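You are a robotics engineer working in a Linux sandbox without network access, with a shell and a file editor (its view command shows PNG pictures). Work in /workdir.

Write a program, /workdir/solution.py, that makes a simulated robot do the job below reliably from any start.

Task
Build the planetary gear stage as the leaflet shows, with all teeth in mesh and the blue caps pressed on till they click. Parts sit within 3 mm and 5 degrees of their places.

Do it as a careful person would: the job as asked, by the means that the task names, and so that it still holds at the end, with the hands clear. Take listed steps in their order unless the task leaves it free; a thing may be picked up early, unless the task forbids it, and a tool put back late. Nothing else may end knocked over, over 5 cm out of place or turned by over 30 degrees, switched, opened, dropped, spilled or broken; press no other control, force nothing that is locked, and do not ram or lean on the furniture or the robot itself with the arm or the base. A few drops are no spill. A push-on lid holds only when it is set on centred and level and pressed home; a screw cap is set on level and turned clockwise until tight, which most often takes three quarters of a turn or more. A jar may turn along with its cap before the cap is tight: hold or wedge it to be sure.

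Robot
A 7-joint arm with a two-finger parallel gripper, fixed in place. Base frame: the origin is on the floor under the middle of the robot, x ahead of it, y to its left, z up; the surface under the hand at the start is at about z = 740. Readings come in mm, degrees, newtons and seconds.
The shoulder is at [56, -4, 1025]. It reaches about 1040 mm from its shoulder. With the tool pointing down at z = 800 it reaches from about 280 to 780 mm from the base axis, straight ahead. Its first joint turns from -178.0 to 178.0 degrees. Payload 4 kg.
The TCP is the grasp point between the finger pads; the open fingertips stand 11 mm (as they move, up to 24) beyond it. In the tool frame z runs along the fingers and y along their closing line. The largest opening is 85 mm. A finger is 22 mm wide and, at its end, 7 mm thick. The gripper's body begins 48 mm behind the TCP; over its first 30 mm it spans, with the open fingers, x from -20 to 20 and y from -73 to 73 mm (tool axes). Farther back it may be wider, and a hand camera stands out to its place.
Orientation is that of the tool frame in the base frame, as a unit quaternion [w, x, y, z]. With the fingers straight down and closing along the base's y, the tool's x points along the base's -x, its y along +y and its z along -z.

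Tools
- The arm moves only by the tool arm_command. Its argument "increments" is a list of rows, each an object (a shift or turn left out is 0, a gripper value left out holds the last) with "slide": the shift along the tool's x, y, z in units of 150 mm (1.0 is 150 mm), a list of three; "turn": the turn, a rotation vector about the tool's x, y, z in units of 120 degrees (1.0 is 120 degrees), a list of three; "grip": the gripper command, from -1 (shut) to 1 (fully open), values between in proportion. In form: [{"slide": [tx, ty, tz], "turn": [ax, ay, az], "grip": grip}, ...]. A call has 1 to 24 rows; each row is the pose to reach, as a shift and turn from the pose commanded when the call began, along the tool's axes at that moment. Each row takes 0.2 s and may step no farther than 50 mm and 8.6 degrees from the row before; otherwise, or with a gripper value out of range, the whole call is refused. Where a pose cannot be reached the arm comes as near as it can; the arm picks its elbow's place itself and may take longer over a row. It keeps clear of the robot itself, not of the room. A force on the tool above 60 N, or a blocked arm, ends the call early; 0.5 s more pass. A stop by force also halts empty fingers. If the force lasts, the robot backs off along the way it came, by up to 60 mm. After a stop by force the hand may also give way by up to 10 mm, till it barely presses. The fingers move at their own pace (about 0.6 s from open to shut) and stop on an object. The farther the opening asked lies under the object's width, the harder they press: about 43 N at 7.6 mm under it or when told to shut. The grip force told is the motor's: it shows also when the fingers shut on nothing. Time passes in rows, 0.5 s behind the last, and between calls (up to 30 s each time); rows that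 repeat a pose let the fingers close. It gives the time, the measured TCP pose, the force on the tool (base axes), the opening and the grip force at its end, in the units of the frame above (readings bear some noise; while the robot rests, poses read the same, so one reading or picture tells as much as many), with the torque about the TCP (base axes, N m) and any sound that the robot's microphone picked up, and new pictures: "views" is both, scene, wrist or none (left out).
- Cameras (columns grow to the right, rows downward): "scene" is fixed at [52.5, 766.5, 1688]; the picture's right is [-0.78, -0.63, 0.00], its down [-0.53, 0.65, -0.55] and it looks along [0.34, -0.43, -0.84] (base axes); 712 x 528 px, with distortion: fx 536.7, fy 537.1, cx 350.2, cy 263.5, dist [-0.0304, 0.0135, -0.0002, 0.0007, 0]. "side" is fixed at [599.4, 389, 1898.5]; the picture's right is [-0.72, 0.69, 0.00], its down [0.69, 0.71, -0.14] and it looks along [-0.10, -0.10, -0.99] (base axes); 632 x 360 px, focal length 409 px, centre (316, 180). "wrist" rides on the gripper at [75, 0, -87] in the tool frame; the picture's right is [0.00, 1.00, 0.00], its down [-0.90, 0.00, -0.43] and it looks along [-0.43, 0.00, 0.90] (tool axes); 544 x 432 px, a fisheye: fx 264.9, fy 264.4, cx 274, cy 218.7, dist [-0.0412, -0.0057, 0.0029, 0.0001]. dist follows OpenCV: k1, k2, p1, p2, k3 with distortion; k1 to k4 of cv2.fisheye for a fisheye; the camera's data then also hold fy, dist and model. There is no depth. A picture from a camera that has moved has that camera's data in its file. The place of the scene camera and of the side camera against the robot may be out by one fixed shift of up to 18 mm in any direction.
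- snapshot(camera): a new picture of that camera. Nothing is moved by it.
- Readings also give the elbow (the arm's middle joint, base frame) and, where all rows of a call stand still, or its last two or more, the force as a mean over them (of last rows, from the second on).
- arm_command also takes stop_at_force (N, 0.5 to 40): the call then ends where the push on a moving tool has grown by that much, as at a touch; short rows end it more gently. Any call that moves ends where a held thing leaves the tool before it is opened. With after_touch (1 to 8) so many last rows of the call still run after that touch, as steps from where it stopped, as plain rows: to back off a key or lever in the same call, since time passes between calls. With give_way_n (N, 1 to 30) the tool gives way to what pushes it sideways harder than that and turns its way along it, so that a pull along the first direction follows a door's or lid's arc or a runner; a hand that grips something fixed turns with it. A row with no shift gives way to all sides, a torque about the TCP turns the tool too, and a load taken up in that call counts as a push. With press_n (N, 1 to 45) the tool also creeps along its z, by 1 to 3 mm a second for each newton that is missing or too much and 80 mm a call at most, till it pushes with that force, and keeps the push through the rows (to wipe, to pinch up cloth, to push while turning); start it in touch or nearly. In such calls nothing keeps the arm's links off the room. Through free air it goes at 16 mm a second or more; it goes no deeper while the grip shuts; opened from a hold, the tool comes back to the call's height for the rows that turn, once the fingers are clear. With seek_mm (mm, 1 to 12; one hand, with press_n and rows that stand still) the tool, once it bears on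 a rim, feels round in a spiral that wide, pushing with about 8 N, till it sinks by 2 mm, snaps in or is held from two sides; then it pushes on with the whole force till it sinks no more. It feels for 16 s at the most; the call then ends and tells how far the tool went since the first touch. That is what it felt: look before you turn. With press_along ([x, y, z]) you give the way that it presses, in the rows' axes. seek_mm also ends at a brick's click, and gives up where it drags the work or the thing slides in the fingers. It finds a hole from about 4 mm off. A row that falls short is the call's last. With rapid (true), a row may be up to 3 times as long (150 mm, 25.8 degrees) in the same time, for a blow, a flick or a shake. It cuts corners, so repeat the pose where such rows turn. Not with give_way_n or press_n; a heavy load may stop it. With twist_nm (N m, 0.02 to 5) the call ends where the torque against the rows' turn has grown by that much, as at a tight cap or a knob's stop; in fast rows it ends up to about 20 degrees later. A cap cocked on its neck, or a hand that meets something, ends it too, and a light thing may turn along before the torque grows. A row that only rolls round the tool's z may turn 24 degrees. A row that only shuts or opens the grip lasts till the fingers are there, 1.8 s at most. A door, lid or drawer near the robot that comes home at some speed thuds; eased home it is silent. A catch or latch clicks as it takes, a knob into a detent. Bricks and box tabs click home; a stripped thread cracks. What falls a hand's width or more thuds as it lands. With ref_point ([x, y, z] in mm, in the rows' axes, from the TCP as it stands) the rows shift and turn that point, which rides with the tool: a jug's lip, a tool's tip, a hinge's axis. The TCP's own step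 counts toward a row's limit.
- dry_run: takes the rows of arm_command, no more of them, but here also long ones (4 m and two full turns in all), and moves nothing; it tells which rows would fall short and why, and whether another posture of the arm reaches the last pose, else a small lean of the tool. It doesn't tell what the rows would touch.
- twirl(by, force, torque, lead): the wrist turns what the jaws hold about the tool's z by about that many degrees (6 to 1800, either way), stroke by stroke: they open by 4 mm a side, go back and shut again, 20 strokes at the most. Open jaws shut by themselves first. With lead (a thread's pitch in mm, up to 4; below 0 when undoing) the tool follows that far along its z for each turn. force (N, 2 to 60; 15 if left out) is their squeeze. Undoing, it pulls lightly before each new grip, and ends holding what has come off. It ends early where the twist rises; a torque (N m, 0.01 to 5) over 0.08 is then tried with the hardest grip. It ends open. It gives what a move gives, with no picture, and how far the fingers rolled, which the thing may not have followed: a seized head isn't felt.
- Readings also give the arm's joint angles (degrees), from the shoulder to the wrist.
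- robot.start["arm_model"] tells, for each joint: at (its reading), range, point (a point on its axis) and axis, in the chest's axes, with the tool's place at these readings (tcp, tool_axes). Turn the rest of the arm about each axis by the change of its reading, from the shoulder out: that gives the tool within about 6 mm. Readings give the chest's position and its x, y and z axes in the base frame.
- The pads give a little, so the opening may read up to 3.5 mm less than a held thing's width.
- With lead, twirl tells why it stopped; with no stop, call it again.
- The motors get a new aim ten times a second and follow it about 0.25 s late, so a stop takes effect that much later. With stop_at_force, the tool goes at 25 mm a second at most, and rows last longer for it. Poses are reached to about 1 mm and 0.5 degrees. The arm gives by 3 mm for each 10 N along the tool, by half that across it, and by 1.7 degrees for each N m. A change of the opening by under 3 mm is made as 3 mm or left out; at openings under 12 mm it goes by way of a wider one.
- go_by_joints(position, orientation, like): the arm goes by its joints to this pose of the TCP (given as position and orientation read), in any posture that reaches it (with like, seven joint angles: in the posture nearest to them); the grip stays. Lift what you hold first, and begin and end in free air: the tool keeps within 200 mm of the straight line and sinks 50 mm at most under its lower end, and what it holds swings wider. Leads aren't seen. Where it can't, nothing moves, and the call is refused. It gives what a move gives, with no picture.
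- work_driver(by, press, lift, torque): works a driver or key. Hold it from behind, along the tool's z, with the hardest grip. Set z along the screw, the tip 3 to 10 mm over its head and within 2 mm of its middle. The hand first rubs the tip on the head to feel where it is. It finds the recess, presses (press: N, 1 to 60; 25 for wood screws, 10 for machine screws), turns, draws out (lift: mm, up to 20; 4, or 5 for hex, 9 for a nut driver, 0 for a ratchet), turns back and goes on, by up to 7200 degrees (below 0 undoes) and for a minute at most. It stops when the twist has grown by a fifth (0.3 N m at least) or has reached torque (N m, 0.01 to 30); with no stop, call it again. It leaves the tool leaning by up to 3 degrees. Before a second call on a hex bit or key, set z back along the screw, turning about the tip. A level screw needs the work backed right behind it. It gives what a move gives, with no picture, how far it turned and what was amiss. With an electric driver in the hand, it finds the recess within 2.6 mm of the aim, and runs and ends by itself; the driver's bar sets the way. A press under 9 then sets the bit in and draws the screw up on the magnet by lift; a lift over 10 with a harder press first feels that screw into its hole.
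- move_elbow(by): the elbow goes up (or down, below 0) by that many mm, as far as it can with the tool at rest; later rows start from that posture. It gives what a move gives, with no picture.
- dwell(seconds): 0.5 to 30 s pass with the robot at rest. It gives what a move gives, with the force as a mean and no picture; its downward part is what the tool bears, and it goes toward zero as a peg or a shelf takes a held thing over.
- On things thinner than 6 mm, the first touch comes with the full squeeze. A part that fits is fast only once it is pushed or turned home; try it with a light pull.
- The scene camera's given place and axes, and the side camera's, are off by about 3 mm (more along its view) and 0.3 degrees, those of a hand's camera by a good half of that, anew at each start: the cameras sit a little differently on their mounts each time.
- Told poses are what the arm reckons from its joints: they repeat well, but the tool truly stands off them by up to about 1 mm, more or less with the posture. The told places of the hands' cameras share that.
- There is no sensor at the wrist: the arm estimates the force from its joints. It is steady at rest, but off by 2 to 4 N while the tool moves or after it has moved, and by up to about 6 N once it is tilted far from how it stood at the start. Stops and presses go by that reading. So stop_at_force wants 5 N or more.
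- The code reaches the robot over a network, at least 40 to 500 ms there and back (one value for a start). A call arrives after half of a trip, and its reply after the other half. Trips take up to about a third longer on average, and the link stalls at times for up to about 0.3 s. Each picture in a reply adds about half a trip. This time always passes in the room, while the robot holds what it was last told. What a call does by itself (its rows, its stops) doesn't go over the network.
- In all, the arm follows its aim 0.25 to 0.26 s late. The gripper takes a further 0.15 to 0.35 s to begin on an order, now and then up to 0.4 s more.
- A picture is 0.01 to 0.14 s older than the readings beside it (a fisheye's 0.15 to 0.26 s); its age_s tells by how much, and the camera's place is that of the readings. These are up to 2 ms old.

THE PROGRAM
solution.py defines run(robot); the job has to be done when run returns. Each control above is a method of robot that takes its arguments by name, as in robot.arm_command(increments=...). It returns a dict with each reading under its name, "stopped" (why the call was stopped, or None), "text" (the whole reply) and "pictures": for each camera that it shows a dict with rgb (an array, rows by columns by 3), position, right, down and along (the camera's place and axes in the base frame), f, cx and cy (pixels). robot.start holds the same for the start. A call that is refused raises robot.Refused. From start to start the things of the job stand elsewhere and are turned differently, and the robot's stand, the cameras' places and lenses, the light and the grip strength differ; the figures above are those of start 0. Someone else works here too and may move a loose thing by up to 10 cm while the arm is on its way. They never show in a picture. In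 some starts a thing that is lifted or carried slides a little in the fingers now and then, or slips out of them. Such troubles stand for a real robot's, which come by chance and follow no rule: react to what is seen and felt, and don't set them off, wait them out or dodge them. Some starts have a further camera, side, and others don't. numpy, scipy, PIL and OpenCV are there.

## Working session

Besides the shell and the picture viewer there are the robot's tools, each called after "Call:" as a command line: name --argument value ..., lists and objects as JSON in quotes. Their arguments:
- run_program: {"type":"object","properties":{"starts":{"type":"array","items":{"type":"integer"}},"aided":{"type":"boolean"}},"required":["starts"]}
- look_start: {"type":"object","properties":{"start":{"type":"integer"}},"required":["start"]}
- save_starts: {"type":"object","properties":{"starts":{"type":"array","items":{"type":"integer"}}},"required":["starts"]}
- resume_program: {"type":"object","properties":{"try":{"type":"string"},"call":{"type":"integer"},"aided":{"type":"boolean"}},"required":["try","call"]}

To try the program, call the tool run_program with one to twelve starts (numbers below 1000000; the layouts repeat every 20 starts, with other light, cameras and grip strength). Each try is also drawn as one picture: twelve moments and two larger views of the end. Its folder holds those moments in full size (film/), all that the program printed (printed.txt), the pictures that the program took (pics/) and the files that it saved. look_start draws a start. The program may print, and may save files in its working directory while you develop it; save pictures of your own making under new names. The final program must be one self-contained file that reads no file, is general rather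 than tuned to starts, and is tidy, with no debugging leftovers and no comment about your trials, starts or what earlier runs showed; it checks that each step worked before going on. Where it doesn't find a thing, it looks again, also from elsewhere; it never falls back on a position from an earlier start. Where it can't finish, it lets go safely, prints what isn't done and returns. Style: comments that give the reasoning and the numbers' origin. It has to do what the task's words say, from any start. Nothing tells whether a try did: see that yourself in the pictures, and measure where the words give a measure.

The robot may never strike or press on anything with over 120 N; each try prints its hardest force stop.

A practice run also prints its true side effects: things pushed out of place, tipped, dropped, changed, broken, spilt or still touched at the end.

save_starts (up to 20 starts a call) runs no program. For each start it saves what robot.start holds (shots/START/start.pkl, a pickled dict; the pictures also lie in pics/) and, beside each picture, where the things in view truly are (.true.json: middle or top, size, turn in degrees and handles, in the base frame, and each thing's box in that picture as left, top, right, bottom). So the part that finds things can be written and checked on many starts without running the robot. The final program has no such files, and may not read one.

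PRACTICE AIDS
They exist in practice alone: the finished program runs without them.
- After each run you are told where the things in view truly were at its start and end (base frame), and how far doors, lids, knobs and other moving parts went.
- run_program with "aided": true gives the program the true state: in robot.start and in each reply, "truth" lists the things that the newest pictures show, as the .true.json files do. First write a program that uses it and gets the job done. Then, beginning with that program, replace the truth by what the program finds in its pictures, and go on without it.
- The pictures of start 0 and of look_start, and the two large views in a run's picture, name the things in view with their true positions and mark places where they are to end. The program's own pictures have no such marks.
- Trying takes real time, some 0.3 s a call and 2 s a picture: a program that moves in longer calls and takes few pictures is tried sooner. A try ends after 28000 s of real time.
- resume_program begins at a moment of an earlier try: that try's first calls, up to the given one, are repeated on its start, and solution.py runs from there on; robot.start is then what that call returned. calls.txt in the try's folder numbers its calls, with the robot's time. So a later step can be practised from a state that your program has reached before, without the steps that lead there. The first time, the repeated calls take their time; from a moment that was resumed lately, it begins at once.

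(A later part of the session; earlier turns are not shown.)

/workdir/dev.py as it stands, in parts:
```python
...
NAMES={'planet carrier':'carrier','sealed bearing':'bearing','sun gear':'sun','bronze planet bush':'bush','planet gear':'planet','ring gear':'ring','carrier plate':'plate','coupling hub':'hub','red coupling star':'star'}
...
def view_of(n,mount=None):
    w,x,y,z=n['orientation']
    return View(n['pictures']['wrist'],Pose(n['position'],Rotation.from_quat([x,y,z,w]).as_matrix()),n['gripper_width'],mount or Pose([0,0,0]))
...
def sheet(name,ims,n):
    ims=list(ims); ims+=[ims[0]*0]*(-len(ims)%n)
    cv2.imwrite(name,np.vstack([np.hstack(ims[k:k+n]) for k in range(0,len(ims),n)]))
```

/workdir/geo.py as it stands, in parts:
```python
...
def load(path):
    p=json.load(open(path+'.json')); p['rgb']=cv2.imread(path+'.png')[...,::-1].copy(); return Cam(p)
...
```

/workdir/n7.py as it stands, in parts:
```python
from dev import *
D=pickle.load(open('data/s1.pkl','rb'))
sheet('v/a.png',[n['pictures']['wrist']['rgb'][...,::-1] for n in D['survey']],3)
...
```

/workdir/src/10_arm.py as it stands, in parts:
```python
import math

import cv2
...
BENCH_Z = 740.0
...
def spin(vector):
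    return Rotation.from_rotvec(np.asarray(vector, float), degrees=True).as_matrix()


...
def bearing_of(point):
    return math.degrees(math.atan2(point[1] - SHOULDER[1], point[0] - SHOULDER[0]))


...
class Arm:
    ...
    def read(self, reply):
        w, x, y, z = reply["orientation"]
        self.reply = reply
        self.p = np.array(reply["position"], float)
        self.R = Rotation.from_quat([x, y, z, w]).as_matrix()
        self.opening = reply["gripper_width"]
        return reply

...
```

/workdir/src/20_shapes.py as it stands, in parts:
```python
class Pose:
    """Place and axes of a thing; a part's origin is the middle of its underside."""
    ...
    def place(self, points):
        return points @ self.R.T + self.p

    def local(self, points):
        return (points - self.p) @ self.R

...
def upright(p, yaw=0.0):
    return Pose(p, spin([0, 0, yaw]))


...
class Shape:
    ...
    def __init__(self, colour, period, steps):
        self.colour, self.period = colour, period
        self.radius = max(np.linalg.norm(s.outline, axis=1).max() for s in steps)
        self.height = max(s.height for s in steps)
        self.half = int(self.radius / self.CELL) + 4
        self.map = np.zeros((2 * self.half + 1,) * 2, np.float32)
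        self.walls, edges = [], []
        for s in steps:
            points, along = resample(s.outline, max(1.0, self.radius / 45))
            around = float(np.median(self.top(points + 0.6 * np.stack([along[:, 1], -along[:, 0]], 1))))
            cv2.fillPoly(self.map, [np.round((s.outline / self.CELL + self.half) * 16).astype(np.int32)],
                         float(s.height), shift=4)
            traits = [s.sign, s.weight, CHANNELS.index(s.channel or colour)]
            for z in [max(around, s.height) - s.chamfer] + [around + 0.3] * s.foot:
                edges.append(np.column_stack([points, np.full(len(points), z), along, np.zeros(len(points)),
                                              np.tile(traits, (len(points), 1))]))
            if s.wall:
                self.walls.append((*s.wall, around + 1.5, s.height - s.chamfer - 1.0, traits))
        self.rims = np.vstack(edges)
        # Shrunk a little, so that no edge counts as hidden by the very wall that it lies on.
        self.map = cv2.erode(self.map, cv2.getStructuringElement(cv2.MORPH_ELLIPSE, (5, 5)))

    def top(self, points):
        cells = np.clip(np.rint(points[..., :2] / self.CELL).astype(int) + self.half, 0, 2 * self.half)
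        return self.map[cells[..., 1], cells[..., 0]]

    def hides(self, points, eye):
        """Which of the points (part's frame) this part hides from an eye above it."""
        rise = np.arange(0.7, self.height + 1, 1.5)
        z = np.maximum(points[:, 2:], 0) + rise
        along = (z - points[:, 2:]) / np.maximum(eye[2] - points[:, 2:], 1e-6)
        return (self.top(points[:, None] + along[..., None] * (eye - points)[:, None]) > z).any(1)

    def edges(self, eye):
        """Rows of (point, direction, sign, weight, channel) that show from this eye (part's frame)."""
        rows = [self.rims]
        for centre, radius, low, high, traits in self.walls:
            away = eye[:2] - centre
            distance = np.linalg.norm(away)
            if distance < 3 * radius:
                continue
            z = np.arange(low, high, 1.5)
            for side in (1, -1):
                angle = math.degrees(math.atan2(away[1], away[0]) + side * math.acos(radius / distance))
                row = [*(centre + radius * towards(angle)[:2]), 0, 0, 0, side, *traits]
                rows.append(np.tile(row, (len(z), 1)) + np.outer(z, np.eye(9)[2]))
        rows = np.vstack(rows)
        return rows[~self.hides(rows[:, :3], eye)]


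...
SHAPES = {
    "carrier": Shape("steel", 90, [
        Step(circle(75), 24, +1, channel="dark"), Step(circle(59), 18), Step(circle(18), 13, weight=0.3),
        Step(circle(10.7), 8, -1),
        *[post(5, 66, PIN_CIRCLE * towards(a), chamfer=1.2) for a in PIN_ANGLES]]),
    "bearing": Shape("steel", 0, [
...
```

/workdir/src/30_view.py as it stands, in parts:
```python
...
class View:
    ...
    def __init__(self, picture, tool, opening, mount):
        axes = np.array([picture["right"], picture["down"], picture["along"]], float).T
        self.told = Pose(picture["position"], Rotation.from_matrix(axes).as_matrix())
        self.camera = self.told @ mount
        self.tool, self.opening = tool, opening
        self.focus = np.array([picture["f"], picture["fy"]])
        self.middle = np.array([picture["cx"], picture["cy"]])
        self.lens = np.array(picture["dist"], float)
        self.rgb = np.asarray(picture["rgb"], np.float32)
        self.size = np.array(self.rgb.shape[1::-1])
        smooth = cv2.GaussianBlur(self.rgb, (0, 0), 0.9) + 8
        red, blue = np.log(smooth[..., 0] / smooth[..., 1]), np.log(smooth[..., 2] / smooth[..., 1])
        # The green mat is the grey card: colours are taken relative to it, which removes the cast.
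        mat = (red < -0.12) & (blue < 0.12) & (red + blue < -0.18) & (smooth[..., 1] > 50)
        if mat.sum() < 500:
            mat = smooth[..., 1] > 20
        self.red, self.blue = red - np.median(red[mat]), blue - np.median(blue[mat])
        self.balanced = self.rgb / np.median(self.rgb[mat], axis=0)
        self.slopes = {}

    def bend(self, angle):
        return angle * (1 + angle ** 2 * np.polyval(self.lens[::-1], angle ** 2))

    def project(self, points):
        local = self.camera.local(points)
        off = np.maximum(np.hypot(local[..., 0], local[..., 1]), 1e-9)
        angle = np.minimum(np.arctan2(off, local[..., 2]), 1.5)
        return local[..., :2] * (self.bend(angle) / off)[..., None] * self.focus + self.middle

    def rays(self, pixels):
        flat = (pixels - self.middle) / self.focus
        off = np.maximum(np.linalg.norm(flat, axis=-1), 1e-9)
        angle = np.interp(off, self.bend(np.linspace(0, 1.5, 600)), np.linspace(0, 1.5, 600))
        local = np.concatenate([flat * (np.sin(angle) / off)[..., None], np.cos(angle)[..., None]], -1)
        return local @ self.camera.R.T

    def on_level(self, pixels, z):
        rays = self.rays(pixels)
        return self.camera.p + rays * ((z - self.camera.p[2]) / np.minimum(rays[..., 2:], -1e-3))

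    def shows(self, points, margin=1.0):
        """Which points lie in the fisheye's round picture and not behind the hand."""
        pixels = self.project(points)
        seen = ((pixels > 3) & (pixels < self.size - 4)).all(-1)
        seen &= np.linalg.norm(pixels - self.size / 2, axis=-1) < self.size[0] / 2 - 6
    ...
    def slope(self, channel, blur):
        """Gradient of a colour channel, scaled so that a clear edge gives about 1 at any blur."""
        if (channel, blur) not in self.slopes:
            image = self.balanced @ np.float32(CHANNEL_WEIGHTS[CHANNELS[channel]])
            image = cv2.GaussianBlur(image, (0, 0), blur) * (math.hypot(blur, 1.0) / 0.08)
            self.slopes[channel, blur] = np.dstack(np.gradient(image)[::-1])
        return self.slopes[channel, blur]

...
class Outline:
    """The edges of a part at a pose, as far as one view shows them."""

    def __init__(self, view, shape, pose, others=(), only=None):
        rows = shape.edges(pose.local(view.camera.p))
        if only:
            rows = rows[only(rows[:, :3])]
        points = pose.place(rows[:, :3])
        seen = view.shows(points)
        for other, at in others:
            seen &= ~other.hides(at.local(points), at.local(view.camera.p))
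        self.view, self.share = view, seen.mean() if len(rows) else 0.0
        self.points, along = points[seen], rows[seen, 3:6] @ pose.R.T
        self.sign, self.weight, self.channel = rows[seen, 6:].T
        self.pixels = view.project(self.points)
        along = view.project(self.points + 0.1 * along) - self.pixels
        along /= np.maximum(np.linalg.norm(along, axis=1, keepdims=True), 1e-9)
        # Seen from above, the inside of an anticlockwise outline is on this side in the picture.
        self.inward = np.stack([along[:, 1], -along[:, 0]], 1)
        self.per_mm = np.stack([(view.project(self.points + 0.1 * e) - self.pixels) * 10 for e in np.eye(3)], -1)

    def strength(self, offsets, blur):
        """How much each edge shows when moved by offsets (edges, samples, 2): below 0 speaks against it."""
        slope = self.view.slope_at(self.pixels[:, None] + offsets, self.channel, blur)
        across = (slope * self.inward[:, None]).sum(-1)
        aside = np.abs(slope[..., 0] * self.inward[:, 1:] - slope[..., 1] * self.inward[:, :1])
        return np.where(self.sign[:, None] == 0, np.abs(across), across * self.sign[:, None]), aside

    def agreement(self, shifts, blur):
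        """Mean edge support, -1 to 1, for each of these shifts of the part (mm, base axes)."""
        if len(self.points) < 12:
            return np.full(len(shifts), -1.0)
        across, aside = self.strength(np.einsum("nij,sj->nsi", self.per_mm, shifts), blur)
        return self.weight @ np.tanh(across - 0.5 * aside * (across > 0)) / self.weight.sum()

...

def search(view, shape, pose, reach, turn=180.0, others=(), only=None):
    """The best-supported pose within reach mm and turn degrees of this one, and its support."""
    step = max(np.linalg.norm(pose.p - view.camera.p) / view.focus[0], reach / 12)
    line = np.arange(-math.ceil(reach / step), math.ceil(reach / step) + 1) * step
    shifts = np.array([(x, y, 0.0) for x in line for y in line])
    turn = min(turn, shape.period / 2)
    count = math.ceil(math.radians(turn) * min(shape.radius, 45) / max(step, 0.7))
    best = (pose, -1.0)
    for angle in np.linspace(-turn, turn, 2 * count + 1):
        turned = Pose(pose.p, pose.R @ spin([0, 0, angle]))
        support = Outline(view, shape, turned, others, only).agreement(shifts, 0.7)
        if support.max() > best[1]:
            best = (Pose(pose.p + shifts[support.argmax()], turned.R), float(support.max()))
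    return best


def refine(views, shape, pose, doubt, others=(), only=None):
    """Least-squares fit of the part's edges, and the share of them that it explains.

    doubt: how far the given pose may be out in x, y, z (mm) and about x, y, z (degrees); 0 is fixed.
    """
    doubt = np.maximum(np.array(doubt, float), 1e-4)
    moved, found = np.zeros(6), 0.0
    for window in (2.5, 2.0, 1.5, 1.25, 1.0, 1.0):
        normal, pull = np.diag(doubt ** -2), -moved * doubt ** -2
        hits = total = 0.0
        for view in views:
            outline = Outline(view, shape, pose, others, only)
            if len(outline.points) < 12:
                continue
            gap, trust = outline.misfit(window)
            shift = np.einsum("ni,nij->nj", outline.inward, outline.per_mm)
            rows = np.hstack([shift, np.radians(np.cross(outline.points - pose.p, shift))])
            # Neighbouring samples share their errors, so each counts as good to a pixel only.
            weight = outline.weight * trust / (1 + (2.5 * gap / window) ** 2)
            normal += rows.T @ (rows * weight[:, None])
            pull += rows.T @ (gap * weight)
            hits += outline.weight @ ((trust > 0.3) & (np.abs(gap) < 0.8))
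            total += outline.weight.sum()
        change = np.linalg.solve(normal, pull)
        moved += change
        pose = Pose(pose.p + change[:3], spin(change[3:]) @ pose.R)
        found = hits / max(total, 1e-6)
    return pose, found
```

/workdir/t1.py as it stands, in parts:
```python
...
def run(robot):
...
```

View /workdir/v/a.png

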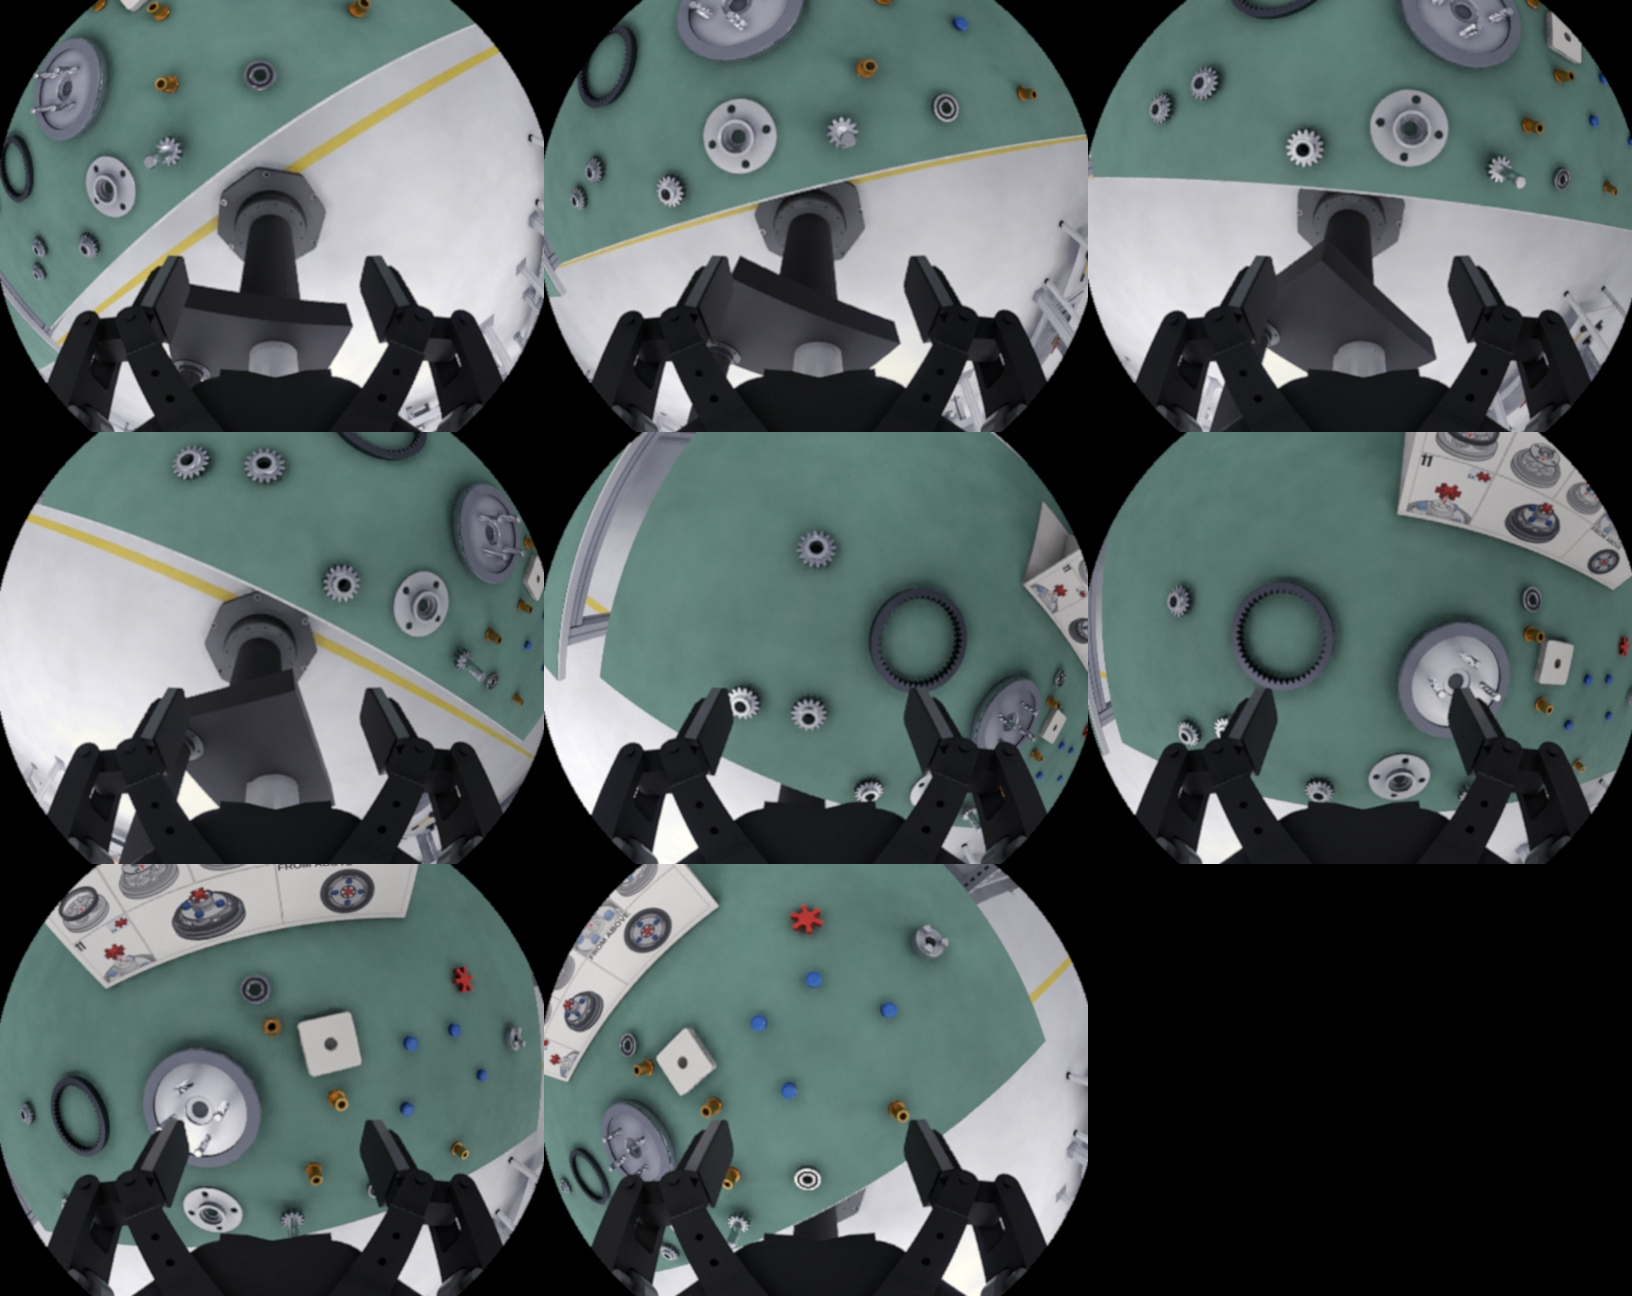

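```bash
cd /workdir && cat > n8.py <<'E'
from dev import *
st=pickle.load(open('shots/1/start.pkl','rb'))
print([j['range'] for j in st['arm_model']['joints']] if isinstance(st['arm_model'],dict) and 'joints' in st['arm_model'] else st['arm_model'])
ims=[]
for s in (0,1,2,5,6,7,13,15):
    D=pickle.load(open(f'data/s{s}.pkl','rb'))
    V=[view_of(n) for n in D['survey']]
    g=np.stack(np.meshgrid(np.arange(-300,1100,2.5),np.arange(-600,1100,2.5),[740.],indexing='ij'),-1)[:,:,0]
    num=np.zeros(g.shape[:2]);den=num.copy(); t0=time.time()
    for v in V:
        px=v.project(g).astype(np.float32); ok=v.shows(g,4)
        d=v.red+0.5*v.blue
        other=((np.abs(v.red)>0.11)|(np.abs(v.blue)>0.14)).astype(np.float32)
        o=cv2.remap(other,px,None,cv2.INTER_LINEAR)
        ray=g-v.camera.p; c=-ray[...,2]/np.linalg.norm(ray,axis=-1)
        w=ok*(c>0.5)*c**6
        num+=w*o;den+=w
    m=np.where(den>0,num/np.maximum(den,1e-9),0.3)
    ims.append(cv2.cvtColor((m*255).astype(np.uint8)[::-1,::-1],cv2.COLOR_GRAY2BGR)); print(time.time()-t0)
sheet('v/a.png',ims[:6],3)
E
python n8.py
```

```text
{'at': [37.86, 12.48, -7.23, 84.77, 1.57, 82.76, 134.82], 'range': [[-175.0, 175.0], [-126.0, 126.0], [-175.0, 175.0], [2.0, 145.0], [-175.0, 175.0], [-117.0, 117.0], [-175.0, 175.0]], 'point': [[60.0, 0.0, -128.4], [63.3, -4.2, 0.0], [103.1, 18.6, 205.4], [134.5, 51.0, 411.0], [275.9, 202.1, 385.2], [350.0, 276.7, 372.0], [350.0, 277.0, 204.6]], 'axis': [[0.0, 0.0, 1.0], [-0.6138, 0.7895, 0.0], [-0.1706, -0.1326, -0.9764], [-0.7059, 0.7077, 0.0272], [-0.7001, -0.7031, 0.1246], [-0.7086, 0.7056, 0.0], [-0.0011, -0.001, 1.0]], 'slides': [False, False, False, False, False, False, False], 'tcp': [350.2, 277.2, 62.5], 'tool_axes': [[-1.0, 0.001, -0.0011], [0.001, 1.0, 0.001], [0.0011, 0.001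, -1.0]]}
5.080853223800659
4.913692951202393
4.353787183761597
4.721908330917358
6.1778950691223145
4.170371770858765
4.7293922901153564
4.374508380889893
```

View /workdir/v/a.png

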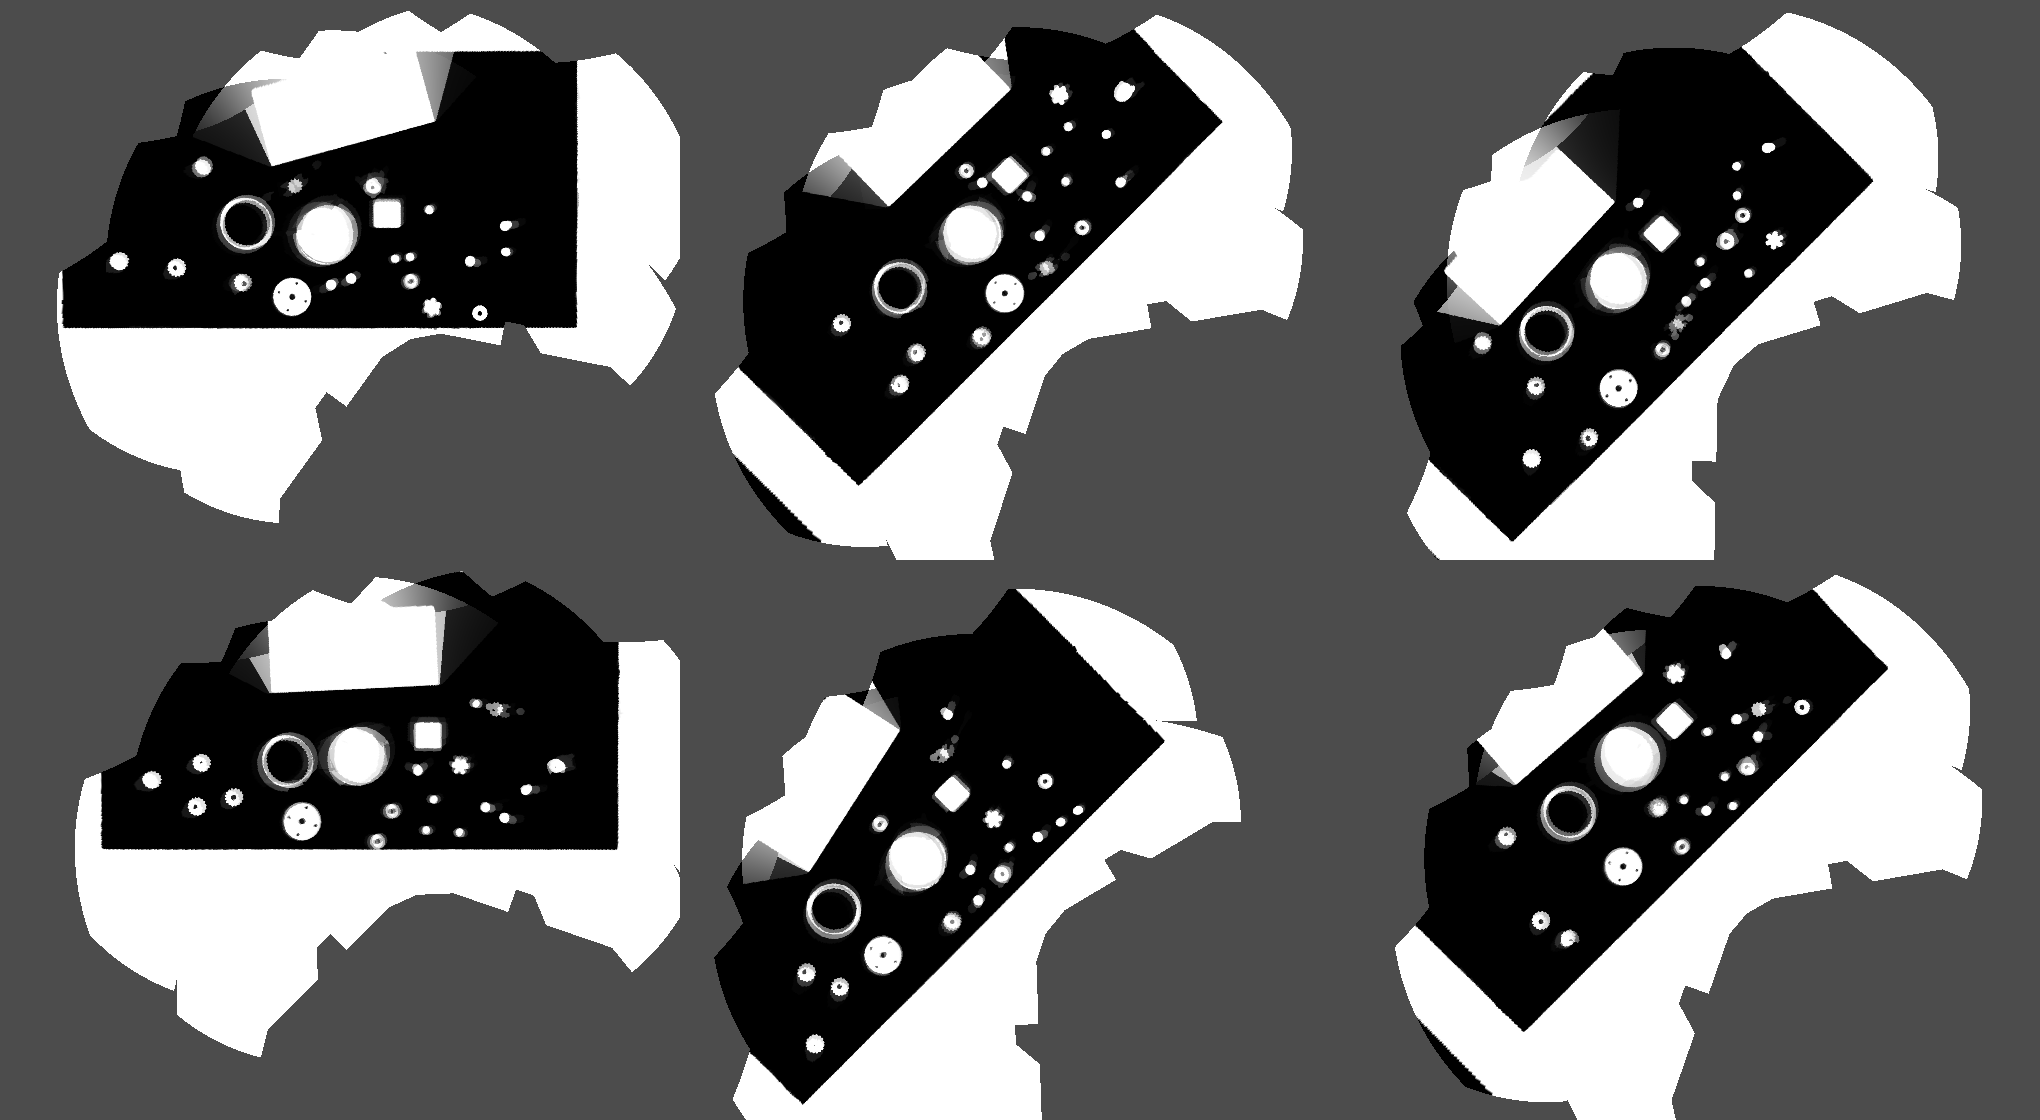

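```bash
cd /workdir && python - <<'E'
import re
s=open('src/20_shapes.py').read()
s=s.replace("""        self.height = max(s.height for s in steps)
""","""        self.height = max(s.height for s in steps)
        self.level = steps[0].height
        self.columns = [(np.linalg.norm(s.outline, axis=1).max(), s.height) for s in steps]
""")
s=s.replace("""        rise = np.arange(0.7, self.height + 1, 1.5)
        z = np.maximum(points[:, 2:], 0) + rise
        along = (z - points[:, 2:]) / np.maximum(eye[2] - points[:, 2:], 1e-6)
        return (self.top(points[:, None] + along[..., None] * (eye - points)[:, None]) > z).any(1)
""","""        z = np.maximum(points[:, 2:], 0) + np.arange(0.7, max(self.height - max(points[:, 2].min(), 0), 1), 1.5)
        along = (z - points[:, 2:]) / np.maximum(eye[2] - points[:, 2:], 1e-6)
        return (self.top(points[:, None, :2] + along[..., None] * (eye - points)[:, None, :2]) > z).any(1)
""")
open('src/20_shapes.py','w').write(s)
s=open('src/30_view.py').read()
s=s.replace("""        self.slopes = {}
""","""        self.slopes = {}

    @functools.cached_property
    def colours(self):
        \"\"\"For the mat and each material, which pixels show it; "open" is all that the hand leaves free.\"\"\"
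        pixels = np.stack(np.meshgrid(*(np.arange(1.5, n, 4) for n in self.size)), -1)
        rays = self.rays(pixels)
        free = self.shows(self.camera.p + 300 * rays, 4) & (rays[..., 2] < -0.5)
        free = cv2.resize(free.astype(np.uint8), tuple(self.size), interpolation=cv2.INTER_NEAREST) > 0
        other = (np.abs(self.red) > 0.11) | (np.abs(self.blue) > 0.14)
        bronze = (self.red > 0.3) & (self.blue < -0.25)
        red = (self.red > 0.75) & (self.blue > -0.3)
        blue = (self.blue > 0.3) & (self.blue > self.red + 0.2)
        grey = other & ~(bronze | red | blue)
        masks = {"open": free, "mat": ~other, "steel": grey, "dark": grey, "bronze": bronze, "red": red, "blue": blue}
        return {name: (mask & free).astype(np.float32) for name, mask in masks.items()}

    def from_above(self, grid, *names):
        pixels = self.project(grid).astype(np.float32)
        return [cv2.remap(self.colours[name], pixels, None, cv2.INTER_LINEAR) for name in names]

    def steepness(self, points):
        \"\"\"Cosine of the angle from the vertical under which points are seen.\"\"\"
        way = self.camera.p - points
        return way[..., 2] / np.linalg.norm(way, axis=-1)
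""")
a=s.index("def search(");b=s.index("def refine(")
s=s[:a]+'''def search(view, shape, pose, reach, turn=180.0, others=(), only=None):
    """The best-supported pose within reach mm and turn degrees of this one, and its support."""
    pixel = np.linalg.norm(pose.p - view.camera.p) / view.focus[0]
    turn = min(turn, shape.period / 2)
    count = math.ceil(math.radians(turn) * min(shape.radius, 40) / max(pixel, 0.7))
    # First the place, at a few turns only; then every turn, close to that place.
    coarse = max(pixel, reach / 8)
    for step, steps, turns in ((coarse, math.ceil(reach / coarse), min(count, 5)), (0.6 * coarse, 1, count)):
        line = np.arange(-steps, steps + 1) * step
        shifts = np.array([(x, y, 0.0) for x in line for y in line])
        tried = []
        for angle in np.linspace(-turn, turn, 2 * turns + 1):
            turned = Pose(pose.p, pose.R @ spin([0, 0, angle]))
            support = Outline(view, shape, turned, others, only, most=200).agreement(shifts, 0.7)
            tried.append((float(support.max()), Pose(pose.p + shifts[support.argmax()], turned.R)))
        support, best = max(tried, key=lambda entry: entry[0])
        pose = Pose(best.p, pose.R)
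    return best, support


'''+s[b:]
s=s.replace("""    def __init__(self, view, shape, pose, others=(), only=None):
        rows = shape.edges(pose.local(view.camera.p))
        if only:
            rows = rows[only(rows[:, :3])]
        points = pose.place(rows[:, :3])
        seen = view.shows(points)
        for other, at in others:
            seen &= ~other.hides(at.local(points), at.local(view.camera.p))
        self.view, self.share = view, seen.mean() if len(rows) else 0.0
""","""    def __init__(self, view, shape, pose, others=(), only=None, most=2000):
        rows = shape.edges(pose.local(view.camera.p))
        if only:
            rows = rows[only(rows[:, :3])]
        rows = rows[::1 + len(rows) // most]
        points = pose.place(rows[:, :3])
        seen = view.shows(points)
        for other, at in [(shape, pose), *others]:
            seen &= ~other.hides(at.local(points), at.local(view.camera.p))
        self.view = view
""")
open('src/30_view.py','w').write(s)
s=open('src/20_shapes.py').read()
s=s.replace("""        rows = np.vstack(rows)
        return rows[~self.hides(rows[:, :3], eye)]
""","""        return np.vstack(rows)
""")
open('src/20_shapes.py','w').write(s)
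s=open('src/10_arm.py').read()
s=s.replace("import math\n","import functools\nimport math\n")
open('src/10_arm.py','w').write(s)
E
cat > src/40_bench.py <<'E'


COUNTS = {"carrier": 1, "bearing": 2, "sun": 1, "bush": 4, "planet": 4, "ring": 1, "plate": 1, "cap": 4,
          "hub": 1, "star": 1}
GRID = 2.5


class Part:
    def __init__(self, kind, pose, support=1.0):
        self.kind, self.shape, self.pose, self.support = kind, SHAPES[kind], pose, support


def level_grid(middle, half, z):
    line = np.arange(-half, half + 1, GRID)
    return np.stack(np.meshgrid(middle[0] + line, middle[1] + line, [z], indexing="ij"), -1)[:, :, 0]


def band_mean(image, inner, outer):
    """Mean of a top-down image over a ring of these radii (mm) round each cell."""
    line = np.arange(-math.ceil(outer / GRID), math.ceil(outer / GRID) + 1) * GRID
    radius = np.hypot(line[:, None], line)
    kernel = ((radius >= inner) & (radius <= outer)).astype(np.float32)
    return cv2.filter2D(image, -1, kernel / kernel.sum(), borderType=cv2.BORDER_CONSTANT)


def patches(view, kind):
    """Places where a patch of the part's colour and size lies on the mat, each with its worth."""
    shape = SHAPES[kind]
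    grid = level_grid(view.camera.p, 1.5 * (view.camera.p[2] - BENCH_Z), BENCH_Z + shape.level)
    colour, mat, free = view.from_above(grid, shape.colour, "mat", "open")
    inside = (56, 65) if kind == "ring" else (0.4 * shape.radius, 0.85 * shape.radius)
    outside = (shape.radius + 3, shape.radius + 9)
    seen = band_mean(free, *inside)
    core = band_mean(colour, *inside) / (seen + 1e-3)
    halo = band_mean(mat, *outside) / (band_mean(free, *outside) + 1e-3)
    fit = cv2.GaussianBlur(core * halo, (0, 0), 1.0) * (seen > 0.75)
    peaks = (fit == ndimage.maximum_filter(fit, int(shape.radius / GRID) * 2 + 1)) & (fit > 0.3)
    return [(worth, np.array([*p[:2], BENCH_Z]), view)
            for worth, p in zip((fit * seen ** 2 * view.steepness(grid) ** 2)[peaks], grid[peaks])]


def detect(views, kinds=COUNTS):
    """The upright parts of these kinds that the views show on the mat, the surest first."""
    found = []
    for kind in kinds:
        shape, taken = SHAPES[kind], []
        for _, p, view in sorted((c for view in views for c in patches(view, kind)), key=lambda c: -c[0]):
            if all(np.linalg.norm(p - q) > shape.radius + 5 for q in taken):
                taken.append(p)
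                found.append(Part(kind, *search(view, shape, upright(p), 7)))
    parts = []
    for part in sorted(found, key=lambda part: -part.support):
        if part.support > 0.3 and not any(overlap(part, other) for other in parts):
            parts.append(part)
    return parts


def overlap(a, b):
    return np.linalg.norm(a.pose.p[:2] - b.pose.p[:2]) < 0.8 * (a.shape.radius + b.shape.radius)
E
cat > n9.py <<'E'
from dev import *
for s in (0,1,2,5,6,7,13,15):
    D=pickle.load(open(f'data/s{s}.pkl','rb'))
    V=[view_of(n) for n in D['survey']]
    T={}
    for f in glob.glob(f'shots/{s}/pics/*.true.json'):
        j=json.load(open(f)); 
        for t in (j if isinstance(j,list) else j['things']): T[tuple(t['centre'])]=NAMES[t['name']]
    t0=time.time(); P=detect(V); out=[]
    for p in sorted(P,key=lambda p:p.kind):
        c=min(T,key=lambda c:np.hypot(*(p.pose.p[:2]-c[:2]))); d=np.hypot(*(p.pose.p[:2]-c[:2]))
        ok=d<8 and T[c]==p.kind
        out.append(f"{p.kind}:{p.support:.2f}"+(f"({d:.0f})" if ok else '' if p.kind=='cap' else f'[WRONG {T[c]} {d:.0f}]'))
    print(s,len(P),'%.1fs'%(time.time()-t0),' '.join(out))
E
python n9.py
```

```text
Still running in the background as job /tmp/bash_jobs.1000/412dca037634 (pid 1892).
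```

```bash
cat /tmp/bash_jobs.1000/412dca037634/stdout /tmp/bash_jobs.1000/412dca037634/stderr; kill -- -1892; cd /workdir; cat > p.py <<'E'
from dev import *
import cProfile,pstats
D=pickle.load(open(f'data/s1.pkl','rb'))
V=[view_of(n) for n in D['survey']]
for k in COUNTS:
    t=time.time(); c=[x for v in V for x in patches(v,k)]; print(k,len(c),time.time()-t,flush=True)
cProfile.run("detect(V[4:6],['hub','bush'])",'pr')
pstats.Stats('pr').sort_stats('tottime').print_stats(10)
E
timeout 200 python p.py | cut -c1-160; nproc; uptime
```

```text
carrier 37 1.6136136054992676
bearing 216 0.9634482860565186
sun 239 1.0308964252471924
bush 23 0.7351694107055664
planet 182 0.9479658603668213
ring 21 1.2688937187194824
plate 58 1.044870376586914
cap 13 1.080214262008667
hub 147 1.2193224430084229
star 3 1.0353260040283203
Fri Dec 25 09:02:27 2026    pr

         414539 function calls in 8.959 seconds

   Ordered by: internal time
   List reduced from 177 to 10 due to restriction <10>

   ncalls  tottime  percall  cumtime  percall filename:lineno(function)
     1258    2.738    0.002    2.738    0.002 {built-in method numpy._core._multiarray_umath.c_einsum}
     1258    0.577    0.000    1.488    0.001 /workdir/src/30_view.py:131(strength)
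    17632    0.541    0.000    0.541    0.000 {method 'reduce' of 'numpy.ufunc' objects}
     7552    0.487    0.000    1.199    0.000 /workdir/src/30_view.py:61(project)
     1258    0.360    0.000    3.721    0.003 /workdir/src/30_view.py:112(__init__)
     1258    0.329    0.000    0.754    0.001 /workdir/src/20_shapes.py:113(hides)
     1258    0.288    0.000    0.922    0.001 /workdir/src/30_view.py:78(shows)
     1270    0.269    0.000    0.269    0.000 {remap}
    13842    0.219    0.000    0.219    0.000 /workdir/src/20_shapes.py:19(local)


2
 09:02:27 up  1:00,  0 users,  load average: 1.00, 0.95, 0.65
```

```bash
cd /workdir && python - <<'E'
s=open('src/40_bench.py').read()
s=s.replace("cv2.GaussianBlur(core * halo, (0, 0), 1.0)","cv2.GaussianBlur(core + halo - 1, (0, 0), 1.0)").replace("(fit > 0.3)","(fit > 0.35)")
open('src/40_bench.py','w').write(s)
s=open('src/30_view.py').read()
s=s.replace('np.einsum("nij,sj->nsi", self.per_mm, shifts)','shifts @ self.per_mm.transpose(0, 2, 1)')
s=s.replace("across = (slope * self.inward[:, None]).sum(-1)","across = slope[..., 0] * self.inward[:, :1] + slope[..., 1] * self.inward[:, 1:]")
open('src/30_view.py','w').write(s)
E
export OMP_NUM_THREADS=1 OPENBLAS_NUM_THREADS=1; timeout 100 python p.py | cut -c1-160 | head -14; timeout 400 python -u n9.py
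```

```text
carrier 25 1.5329360961914062
bearing 102 0.990436315536499
sun 100 0.9289047718048096
bush 18 0.7909407615661621
planet 82 1.1671802997589111
ring 6 1.3581774234771729
plate 35 0.9971156120300293
cap 13 0.7568979263305664
hub 84 1.038628339767456
star 3 0.9558360576629639
Fri Dec 25 09:02:54 2026    pr

         183028 function calls in 2.995 seconds

0 21 32.1s bearing:0.97(4) bearing:0.96(3) bush:0.89(2) bush:0.88(3) bush:0.86(2) bush:0.84(3) cap:0.95 cap:0.95 cap:0.95 cap:0.95 carrier:0.80(2) hub:0.86(3) hub:0.31[WRONG planet 213] planet:0.95(2) planet:0.89(3) planet:0.83(2) planet:0.77(2) plate:0.97(1) ring:0.79(2) star:0.92(3) sun:0.88(2)
1 22 25.2s bearing:0.87(2) bearing:0.84(2) bush:0.97(2) bush:0.88(4) bush:0.87(3) bush:0.84(1) cap:0.96 cap:0.95 cap:0.94 cap:0.94 carrier:0.60(8) hub:0.89(3) hub:0.49[WRONG bush 57] hub:0.34[WRONG bearing 201] planet:0.93(1) planet:0.86(1) planet:0.85(2) planet:0.83(1) plate:0.96(2) ring:0.82(1) star:0.94(2) sun:0.85(1)
2 26 29.5s bearing:1.00(2) bearing:0.96(2) bush:0.91(1) bush:0.90(3) bush:0.89(2) bush:0.87(2) cap:0.96 cap:0.95 cap:0.94 cap:0.94 carrier:0.80(3) hub:0.89(1) hub:0.48[WRONG planet 183] hub:0.40[WRONG bush 329] hub:0.35[WRONG bush 141] hub:0.34[WRONG planet 80] hub:0.31[WRONG bush 116] planet:0.97(3) planet:0.94(4) planet:0.93(2) planet:0.78(4) plate:0.96(3) ring:0.85(2) star:0.97(2) sun:0.96(2) sun:0.48[WRONG planet 197]
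5 22 26.3s bearing:0.98(1) bearing:0.98(3) bush:0.92(3) bush:0.90(2) bush:0.88(2) bush:0.83(2) cap:0.96 cap:0.94 cap:0.94 cap:0.93 carrier:0.81(2) hub:0.89(1) hub:0.38[WRONG ring 186] hub:0.35[WRONG ring 253] planet:0.97(0) planet:0.94(1) planet:0.90(0) planet:0.79(1) plate:0.98(2) ring:0.82(2) star:0.96(2) sun:0.84(1)
6 25 27.8s bearing:0.95(2) bearing:0.95(3) bush:0.95(2) bush:0.87(4) bush:0.84(3) bush:0.79(2) cap:0.96 cap:0.96 cap:0.95 cap:0.94 carrier:0.32[WRONG carrier 11] hub:0.91(3) hub:0.38[WRONG ring 129] hub:0.35[WRONG bearing 293] hub:0.33[WRONG sun 104] hub:0.32[WRONG bush 191] hub:0.31[WRONG sun 80] planet:0.94(3) planet:0.93(3) planet:0.93(2) planet:0.92(3) plate:0.97(3) ring:0.82(4) star:0.96(2) sun:0.85(3)
7 22 22.7s bearing:0.99(2) bearing:0.97(3) bush:0.94(4) bush:0.92(3) bush:0.90(3) bush:0.85(3) bush:0.36[WRONG bush 22] cap:0.93 cap:0.93 cap:0.91 cap:0.90 carrier:0.91(2) hub:0.85(3) hub:0.33[WRONG planet 167] planet:0.95(4) planet:0.93(2) planet:0.86(3) plate:0.95(3) ring:0.83(3) star:0.93(2) sun:0.87(3) sun:0.63[WRONG planet 9]
13 25 24.0s bearing:0.99(1) bearing:0.99(1) bush:0.98(1) bush:0.89(2) bush:0.88(1) bush:0.78(2) bush:0.34[WRONG bush 25] bush:0.32[WRONG bush 27] cap:0.96 cap:0.95 cap:0.94 cap:0.93 carrier:0.76(1) hub:0.90(1) hub:0.44[WRONG star 316] hub:0.38[WRONG ring 195] hub:0.31[WRONG star 253] planet:0.92(2) planet:0.92(1) planet:0.91(1) planet:0.85(1) plate:0.98(1) ring:0.85(1) star:0.96(1) sun:0.89(2)
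15 26 31.1s bearing:0.99(2) bearing:0.98(4) bush:0.91(3) bush:0.90(3) bush:0.89(4) bush:0.89(4) cap:0.96 cap:0.96 cap:0.95 cap:0.94 carrier:0.79(2) carrier:0.36[WRONG ring 244] hub:0.89(3) hub:0.32[WRONG ring 138] hub:0.31[WRONG bush 331] hub:0.30[WRONG bush 130] hub:0.30[WRONG star 77] hub:0.30[WRONG star 101] planet:0.96(2) planet:0.96(2) planet:0.95(3) planet:0.86(4) plate:0.98(3) ring:0.79(3) star:0.97(3) sun:0.86(4)
```

```bash
cd /workdir && python - <<'E'
s=open('src/40_bench.py').read()
a=s.index("def detect(")
s=s[:a]+'''def detect(views, kinds=COUNTS):
    """The upright parts of these kinds that the views show on the mat, the surest first."""
    found = []
    for kind in sorted(kinds, key=lambda kind: -SHAPES[kind].radius):
        shape, tried = SHAPES[kind], []
        for _, p, view in sorted((c for view in views for c in patches(view, kind)), key=lambda c: -c[0]):
            guess = Part(kind, upright(p))
            if (sum(overlap(guess, other) for other in tried) < 2
                    and not any(other.support > 0.78 and overlap(guess, other) for other in found)):
                tried.append(guess)
                found.append(Part(kind, *search(view, shape, guess.pose, 5 + shape.radius / 7)))
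    parts = []
    for part in sorted(found, key=lambda part: -part.support):
        if part.support > 0.55 and not any(overlap(part, other) for other in parts):
            parts.append(part)
    return parts


def overlap(a, b):
    return np.linalg.norm(a.pose.p[:2] - b.pose.p[:2]) < 0.8 * (a.shape.radius + b.shape.radius)


class Bench:
    """What stands where: the parts, the leaflet, and whatever else is not bare mat."""
    LEAFLET_HALF_WIDTH, LEAFLET_HEIGHT, LEAFLET_LEAN = 210.0, 265.0, 27.0
    CLUTTER_HEIGHT = 22.0

    def __init__(self):
        self.grid = level_grid((400, 250), 900, BENCH_Z)
        self.mat, self.seen = np.zeros((2, *self.grid.shape[:2]), np.float32)
        self.parts, self.leaflet, self.clutter_distance = [], None, None

    def cell(self, points):
        cells = np.rint((points[..., :2] - self.grid[0, 0, :2]) / GRID).astype(int)
        return tuple(np.moveaxis(np.clip(cells, 0, len(self.grid) - 1), -1, 0))

    def add(self, view):
        """Steep views hide the least behind tall things, so they outvote slanting ones."""
        steep = view.steepness(self.grid)
        near = steep > 0.5
        for total, image in zip((self.mat, self.seen), ("mat", "open")):
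            pixels = np.clip(np.rint(view.project(self.grid[near])).astype(int), 0, view.size - 1)
            total[near] += view.colours[image][pixels[:, 1], pixels[:, 0]] * steep[near] ** 6

    def bare(self):
        return self.mat > 0.5 * self.seen + 1e-6

    def mat_near(self, point, reach):
        near = np.linalg.norm(self.grid[..., :2] - point[:2], axis=-1) < reach
        return self.bare()[near].mean()

    def map_obstacles(self, carrier):
        bare = self.bare()
        clutter = ~bare
        for part in self.parts:
            clutter &= np.linalg.norm(self.grid[..., :2] - part.pose.p[:2], axis=-1) > part.shape.radius + 12
        clutter = ndimage.binary_opening(clutter, np.ones((5, 5)))
        self.clutter_distance = ndimage.distance_transform_edt(~clutter) * GRID
        # The leaflet's foot: a straight edge as long as the sheet, with mat before it and beside it.
        sign = np.where(bare, -1, self.seen > 0).astype(np.float32)
        offsets = level_grid((0, 0), 260, 0.0)
        near = np.linalg.norm(self.grid[..., :2] - carrier.pose.p[:2], axis=-1) < 400
        best = -np.inf
        for yaw in bearing_of(carrier.pose.p) + np.arange(-60, 61, 2):
            depth, side, _ = np.moveaxis(upright((0, 0, 0), yaw).local(offsets), -1, 0)
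            sheet = (depth > 0) & (depth < 40) & (np.abs(side) < self.LEAFLET_HALF_WIDTH)
            round_it = (depth > -20) & (depth < 40) & (np.abs(side) < self.LEAFLET_HALF_WIDTH + 40) & ~sheet
            fit = cv2.filter2D(sign, -1, np.float32(sheet / sheet.sum() - round_it / round_it.sum()))[near]
            if fit.max() > best:
                best, self.leaflet = fit.max(), upright(self.grid[near][fit.argmax()], yaw)

    def leaflet_room(self, points):
        depth, side, z = np.moveaxis(self.leaflet.local(points), -1, 0)
        lean = math.radians(self.LEAFLET_LEAN)
        outside = np.stack([z * math.sin(lean) - depth * math.cos(lean), np.abs(side) - self.LEAFLET_HALF_WIDTH,
                            z - self.LEAFLET_HEIGHT])
        return np.linalg.norm(np.maximum(outside, 0), axis=0) + np.minimum(outside.max(0), 0)

    def room(self, points, apart_from=None):
        """Distance (mm) from the nearest of the points to any obstacle; below 0 they are inside one."""
        room = np.minimum(self.leaflet_room(points), np.maximum(
            self.clutter_distance[self.cell(points)], points[:, 2] - BENCH_Z - self.CLUTTER_HEIGHT))
        for part in self.parts:
            if part is not apart_from:
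                aside = np.linalg.norm(points[:, :2] - part.pose.p[:2], axis=1)
                for radius, height in part.shape.columns:
                    room = np.minimum(room, np.maximum(aside - radius, points[:, 2] - part.pose.p[2] - height))
        return float(room.min())
'''
open('src/40_bench.py','w').write(s)
s=open('n9.py').read()
s=s.replace("for s in (0,","ims=[]\nfor s in (0,")
s+='''    t0=time.time(); B=Bench(); [B.add(v) for v in V]; B.parts=P; B.map_obstacles([p for p in P if p.kind=='carrier'][0]); print(time.time()-t0,B.leaflet.p,B.leaflet.yaw)
    im=np.dstack([B.bare()*120,(B.clutter_distance==0)*100,(B.leaflet_room(B.grid+[0,0,5])<0)*255]).astype(np.uint8)
    ims.append(cv2.resize(im[::-1,::-1],(480,480),interpolation=cv2.INTER_AREA))
sheet('v/a.png',ims,4)
'''
open('n9.py','w').write(s)
E
export OMP_NUM_THREADS=1 OPENBLAS_NUM_THREADS=1; timeout 500 python -u n9.py
```

```text
0 20 31.7s bearing:0.97(4) bearing:0.96(3) bush:0.89(2) bush:0.88(3) bush:0.86(2) bush:0.84(3) cap:0.95 cap:0.95 cap:0.95 cap:0.95 carrier:0.79(2) hub:0.86(3) planet:0.95(2) planet:0.89(3) planet:0.83(2) planet:0.77(2) plate:0.97(2) ring:0.79(2) star:0.92(3) sun:0.88(2)
6.621499300003052 [740.  207.5 740. ] 16.069281124481336
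1 20 29.5s bearing:0.87(2) bearing:0.84(2) bush:0.97(2) bush:0.88(4) bush:0.87(3) bush:0.84(1) cap:0.96 cap:0.95 cap:0.94 cap:0.94 carrier:0.86(3) hub:0.89(3) planet:0.93(1) planet:0.86(1) planet:0.85(2) planet:0.83(1) plate:0.96(2) ring:0.82(2) star:0.94(2) sun:0.85(1)
5.709027051925659 [727.5 425.  740. ] 43.058944579581066
2 20 32.1s bearing:1.00(2) bearing:0.96(2) bush:0.91(1) bush:0.90(3) bush:0.89(2) bush:0.87(2) cap:0.96 cap:0.95 cap:0.94 cap:0.94 carrier:0.79(2) hub:0.89(1) planet:0.97(3) planet:0.94(4) planet:0.93(2) planet:0.78(4) plate:0.96(4) ring:0.81(1) star:0.97(2) sun:0.96(2)
5.498239278793335 [437.5 605.  740. ] 47.37632910061086
5 20 25.7s bearing:0.98(1) bearing:0.98(3) bush:0.92(3) bush:0.90(2) bush:0.88(2) bush:0.83(2) cap:0.96 cap:0.94 cap:0.94 cap:0.93 carrier:0.79(2) hub:0.89(1) planet:0.97(0) planet:0.94(1) planet:0.90(0) planet:0.79(1) plate:0.98(2) ring:0.81(3) star:0.96(2) sun:0.84(1)
5.578610181808472 [775.  217.5 740. ] 2.4458225960174476
6 21 27.4s bearing:0.95(2) bearing:0.95(3) bush:0.95(2) bush:0.87(4) bush:0.84(3) bush:0.79(2) cap:0.96 cap:0.96 cap:0.95 cap:0.94 carrier:0.88(3) hub:0.91(3) hub:0.59[WRONG star 106] planet:0.94(3) planet:0.93(3) planet:0.93(2) planet:0.92(3) plate:0.97(3) ring:0.81(4) star:0.96(2) sun:0.85(3)
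5.667281866073608 [492.5 662.5 740. ] 56.339906164515995
7 20 24.5s bearing:0.99(2) bearing:0.97(3) bush:0.94(4) bush:0.92(3) bush:0.90(3) bush:0.85(3) cap:0.93 cap:0.93 cap:0.91 cap:0.90 carrier:0.91(3) hub:0.85(3) planet:0.95(4) planet:0.93(2) planet:0.92(2) planet:0.86(3) plate:0.94(3) ring:0.83(2) star:0.93(2) sun:0.87(3)
5.516551971435547 [677.5 545.  740. ] 41.82882872469107
13 20 20.4s bearing:0.99(1) bearing:0.99(1) bush:0.98(1) bush:0.89(2) bush:0.88(1) bush:0.78(2) cap:0.96 cap:0.95 cap:0.94 cap:0.93 carrier:0.78(2) hub:0.90(1) planet:0.92(2) planet:0.92(1) planet:0.91(1) planet:0.85(1) plate:0.98(1) ring:0.85(1) star:0.96(1) sun:0.89(2)
5.417480945587158 [652.5 512.5 740. ] 40.79190051980756
15 20 26.6s bearing:0.99(2) bearing:0.98(4) bush:0.91(3) bush:0.90(3) bush:0.89(4) bush:0.89(4) cap:0.96 cap:0.96 cap:0.95 cap:0.94 carrier:0.78(2) hub:0.89(3) planet:0.96(2) planet:0.96(2) planet:0.95(3) planet:0.86(4) plate:0.98(3) ring:0.79(3) star:0.97(3) sun:0.86(4)
4.963198900222778 [735. 190. 740.] -0.41935953703100287
```

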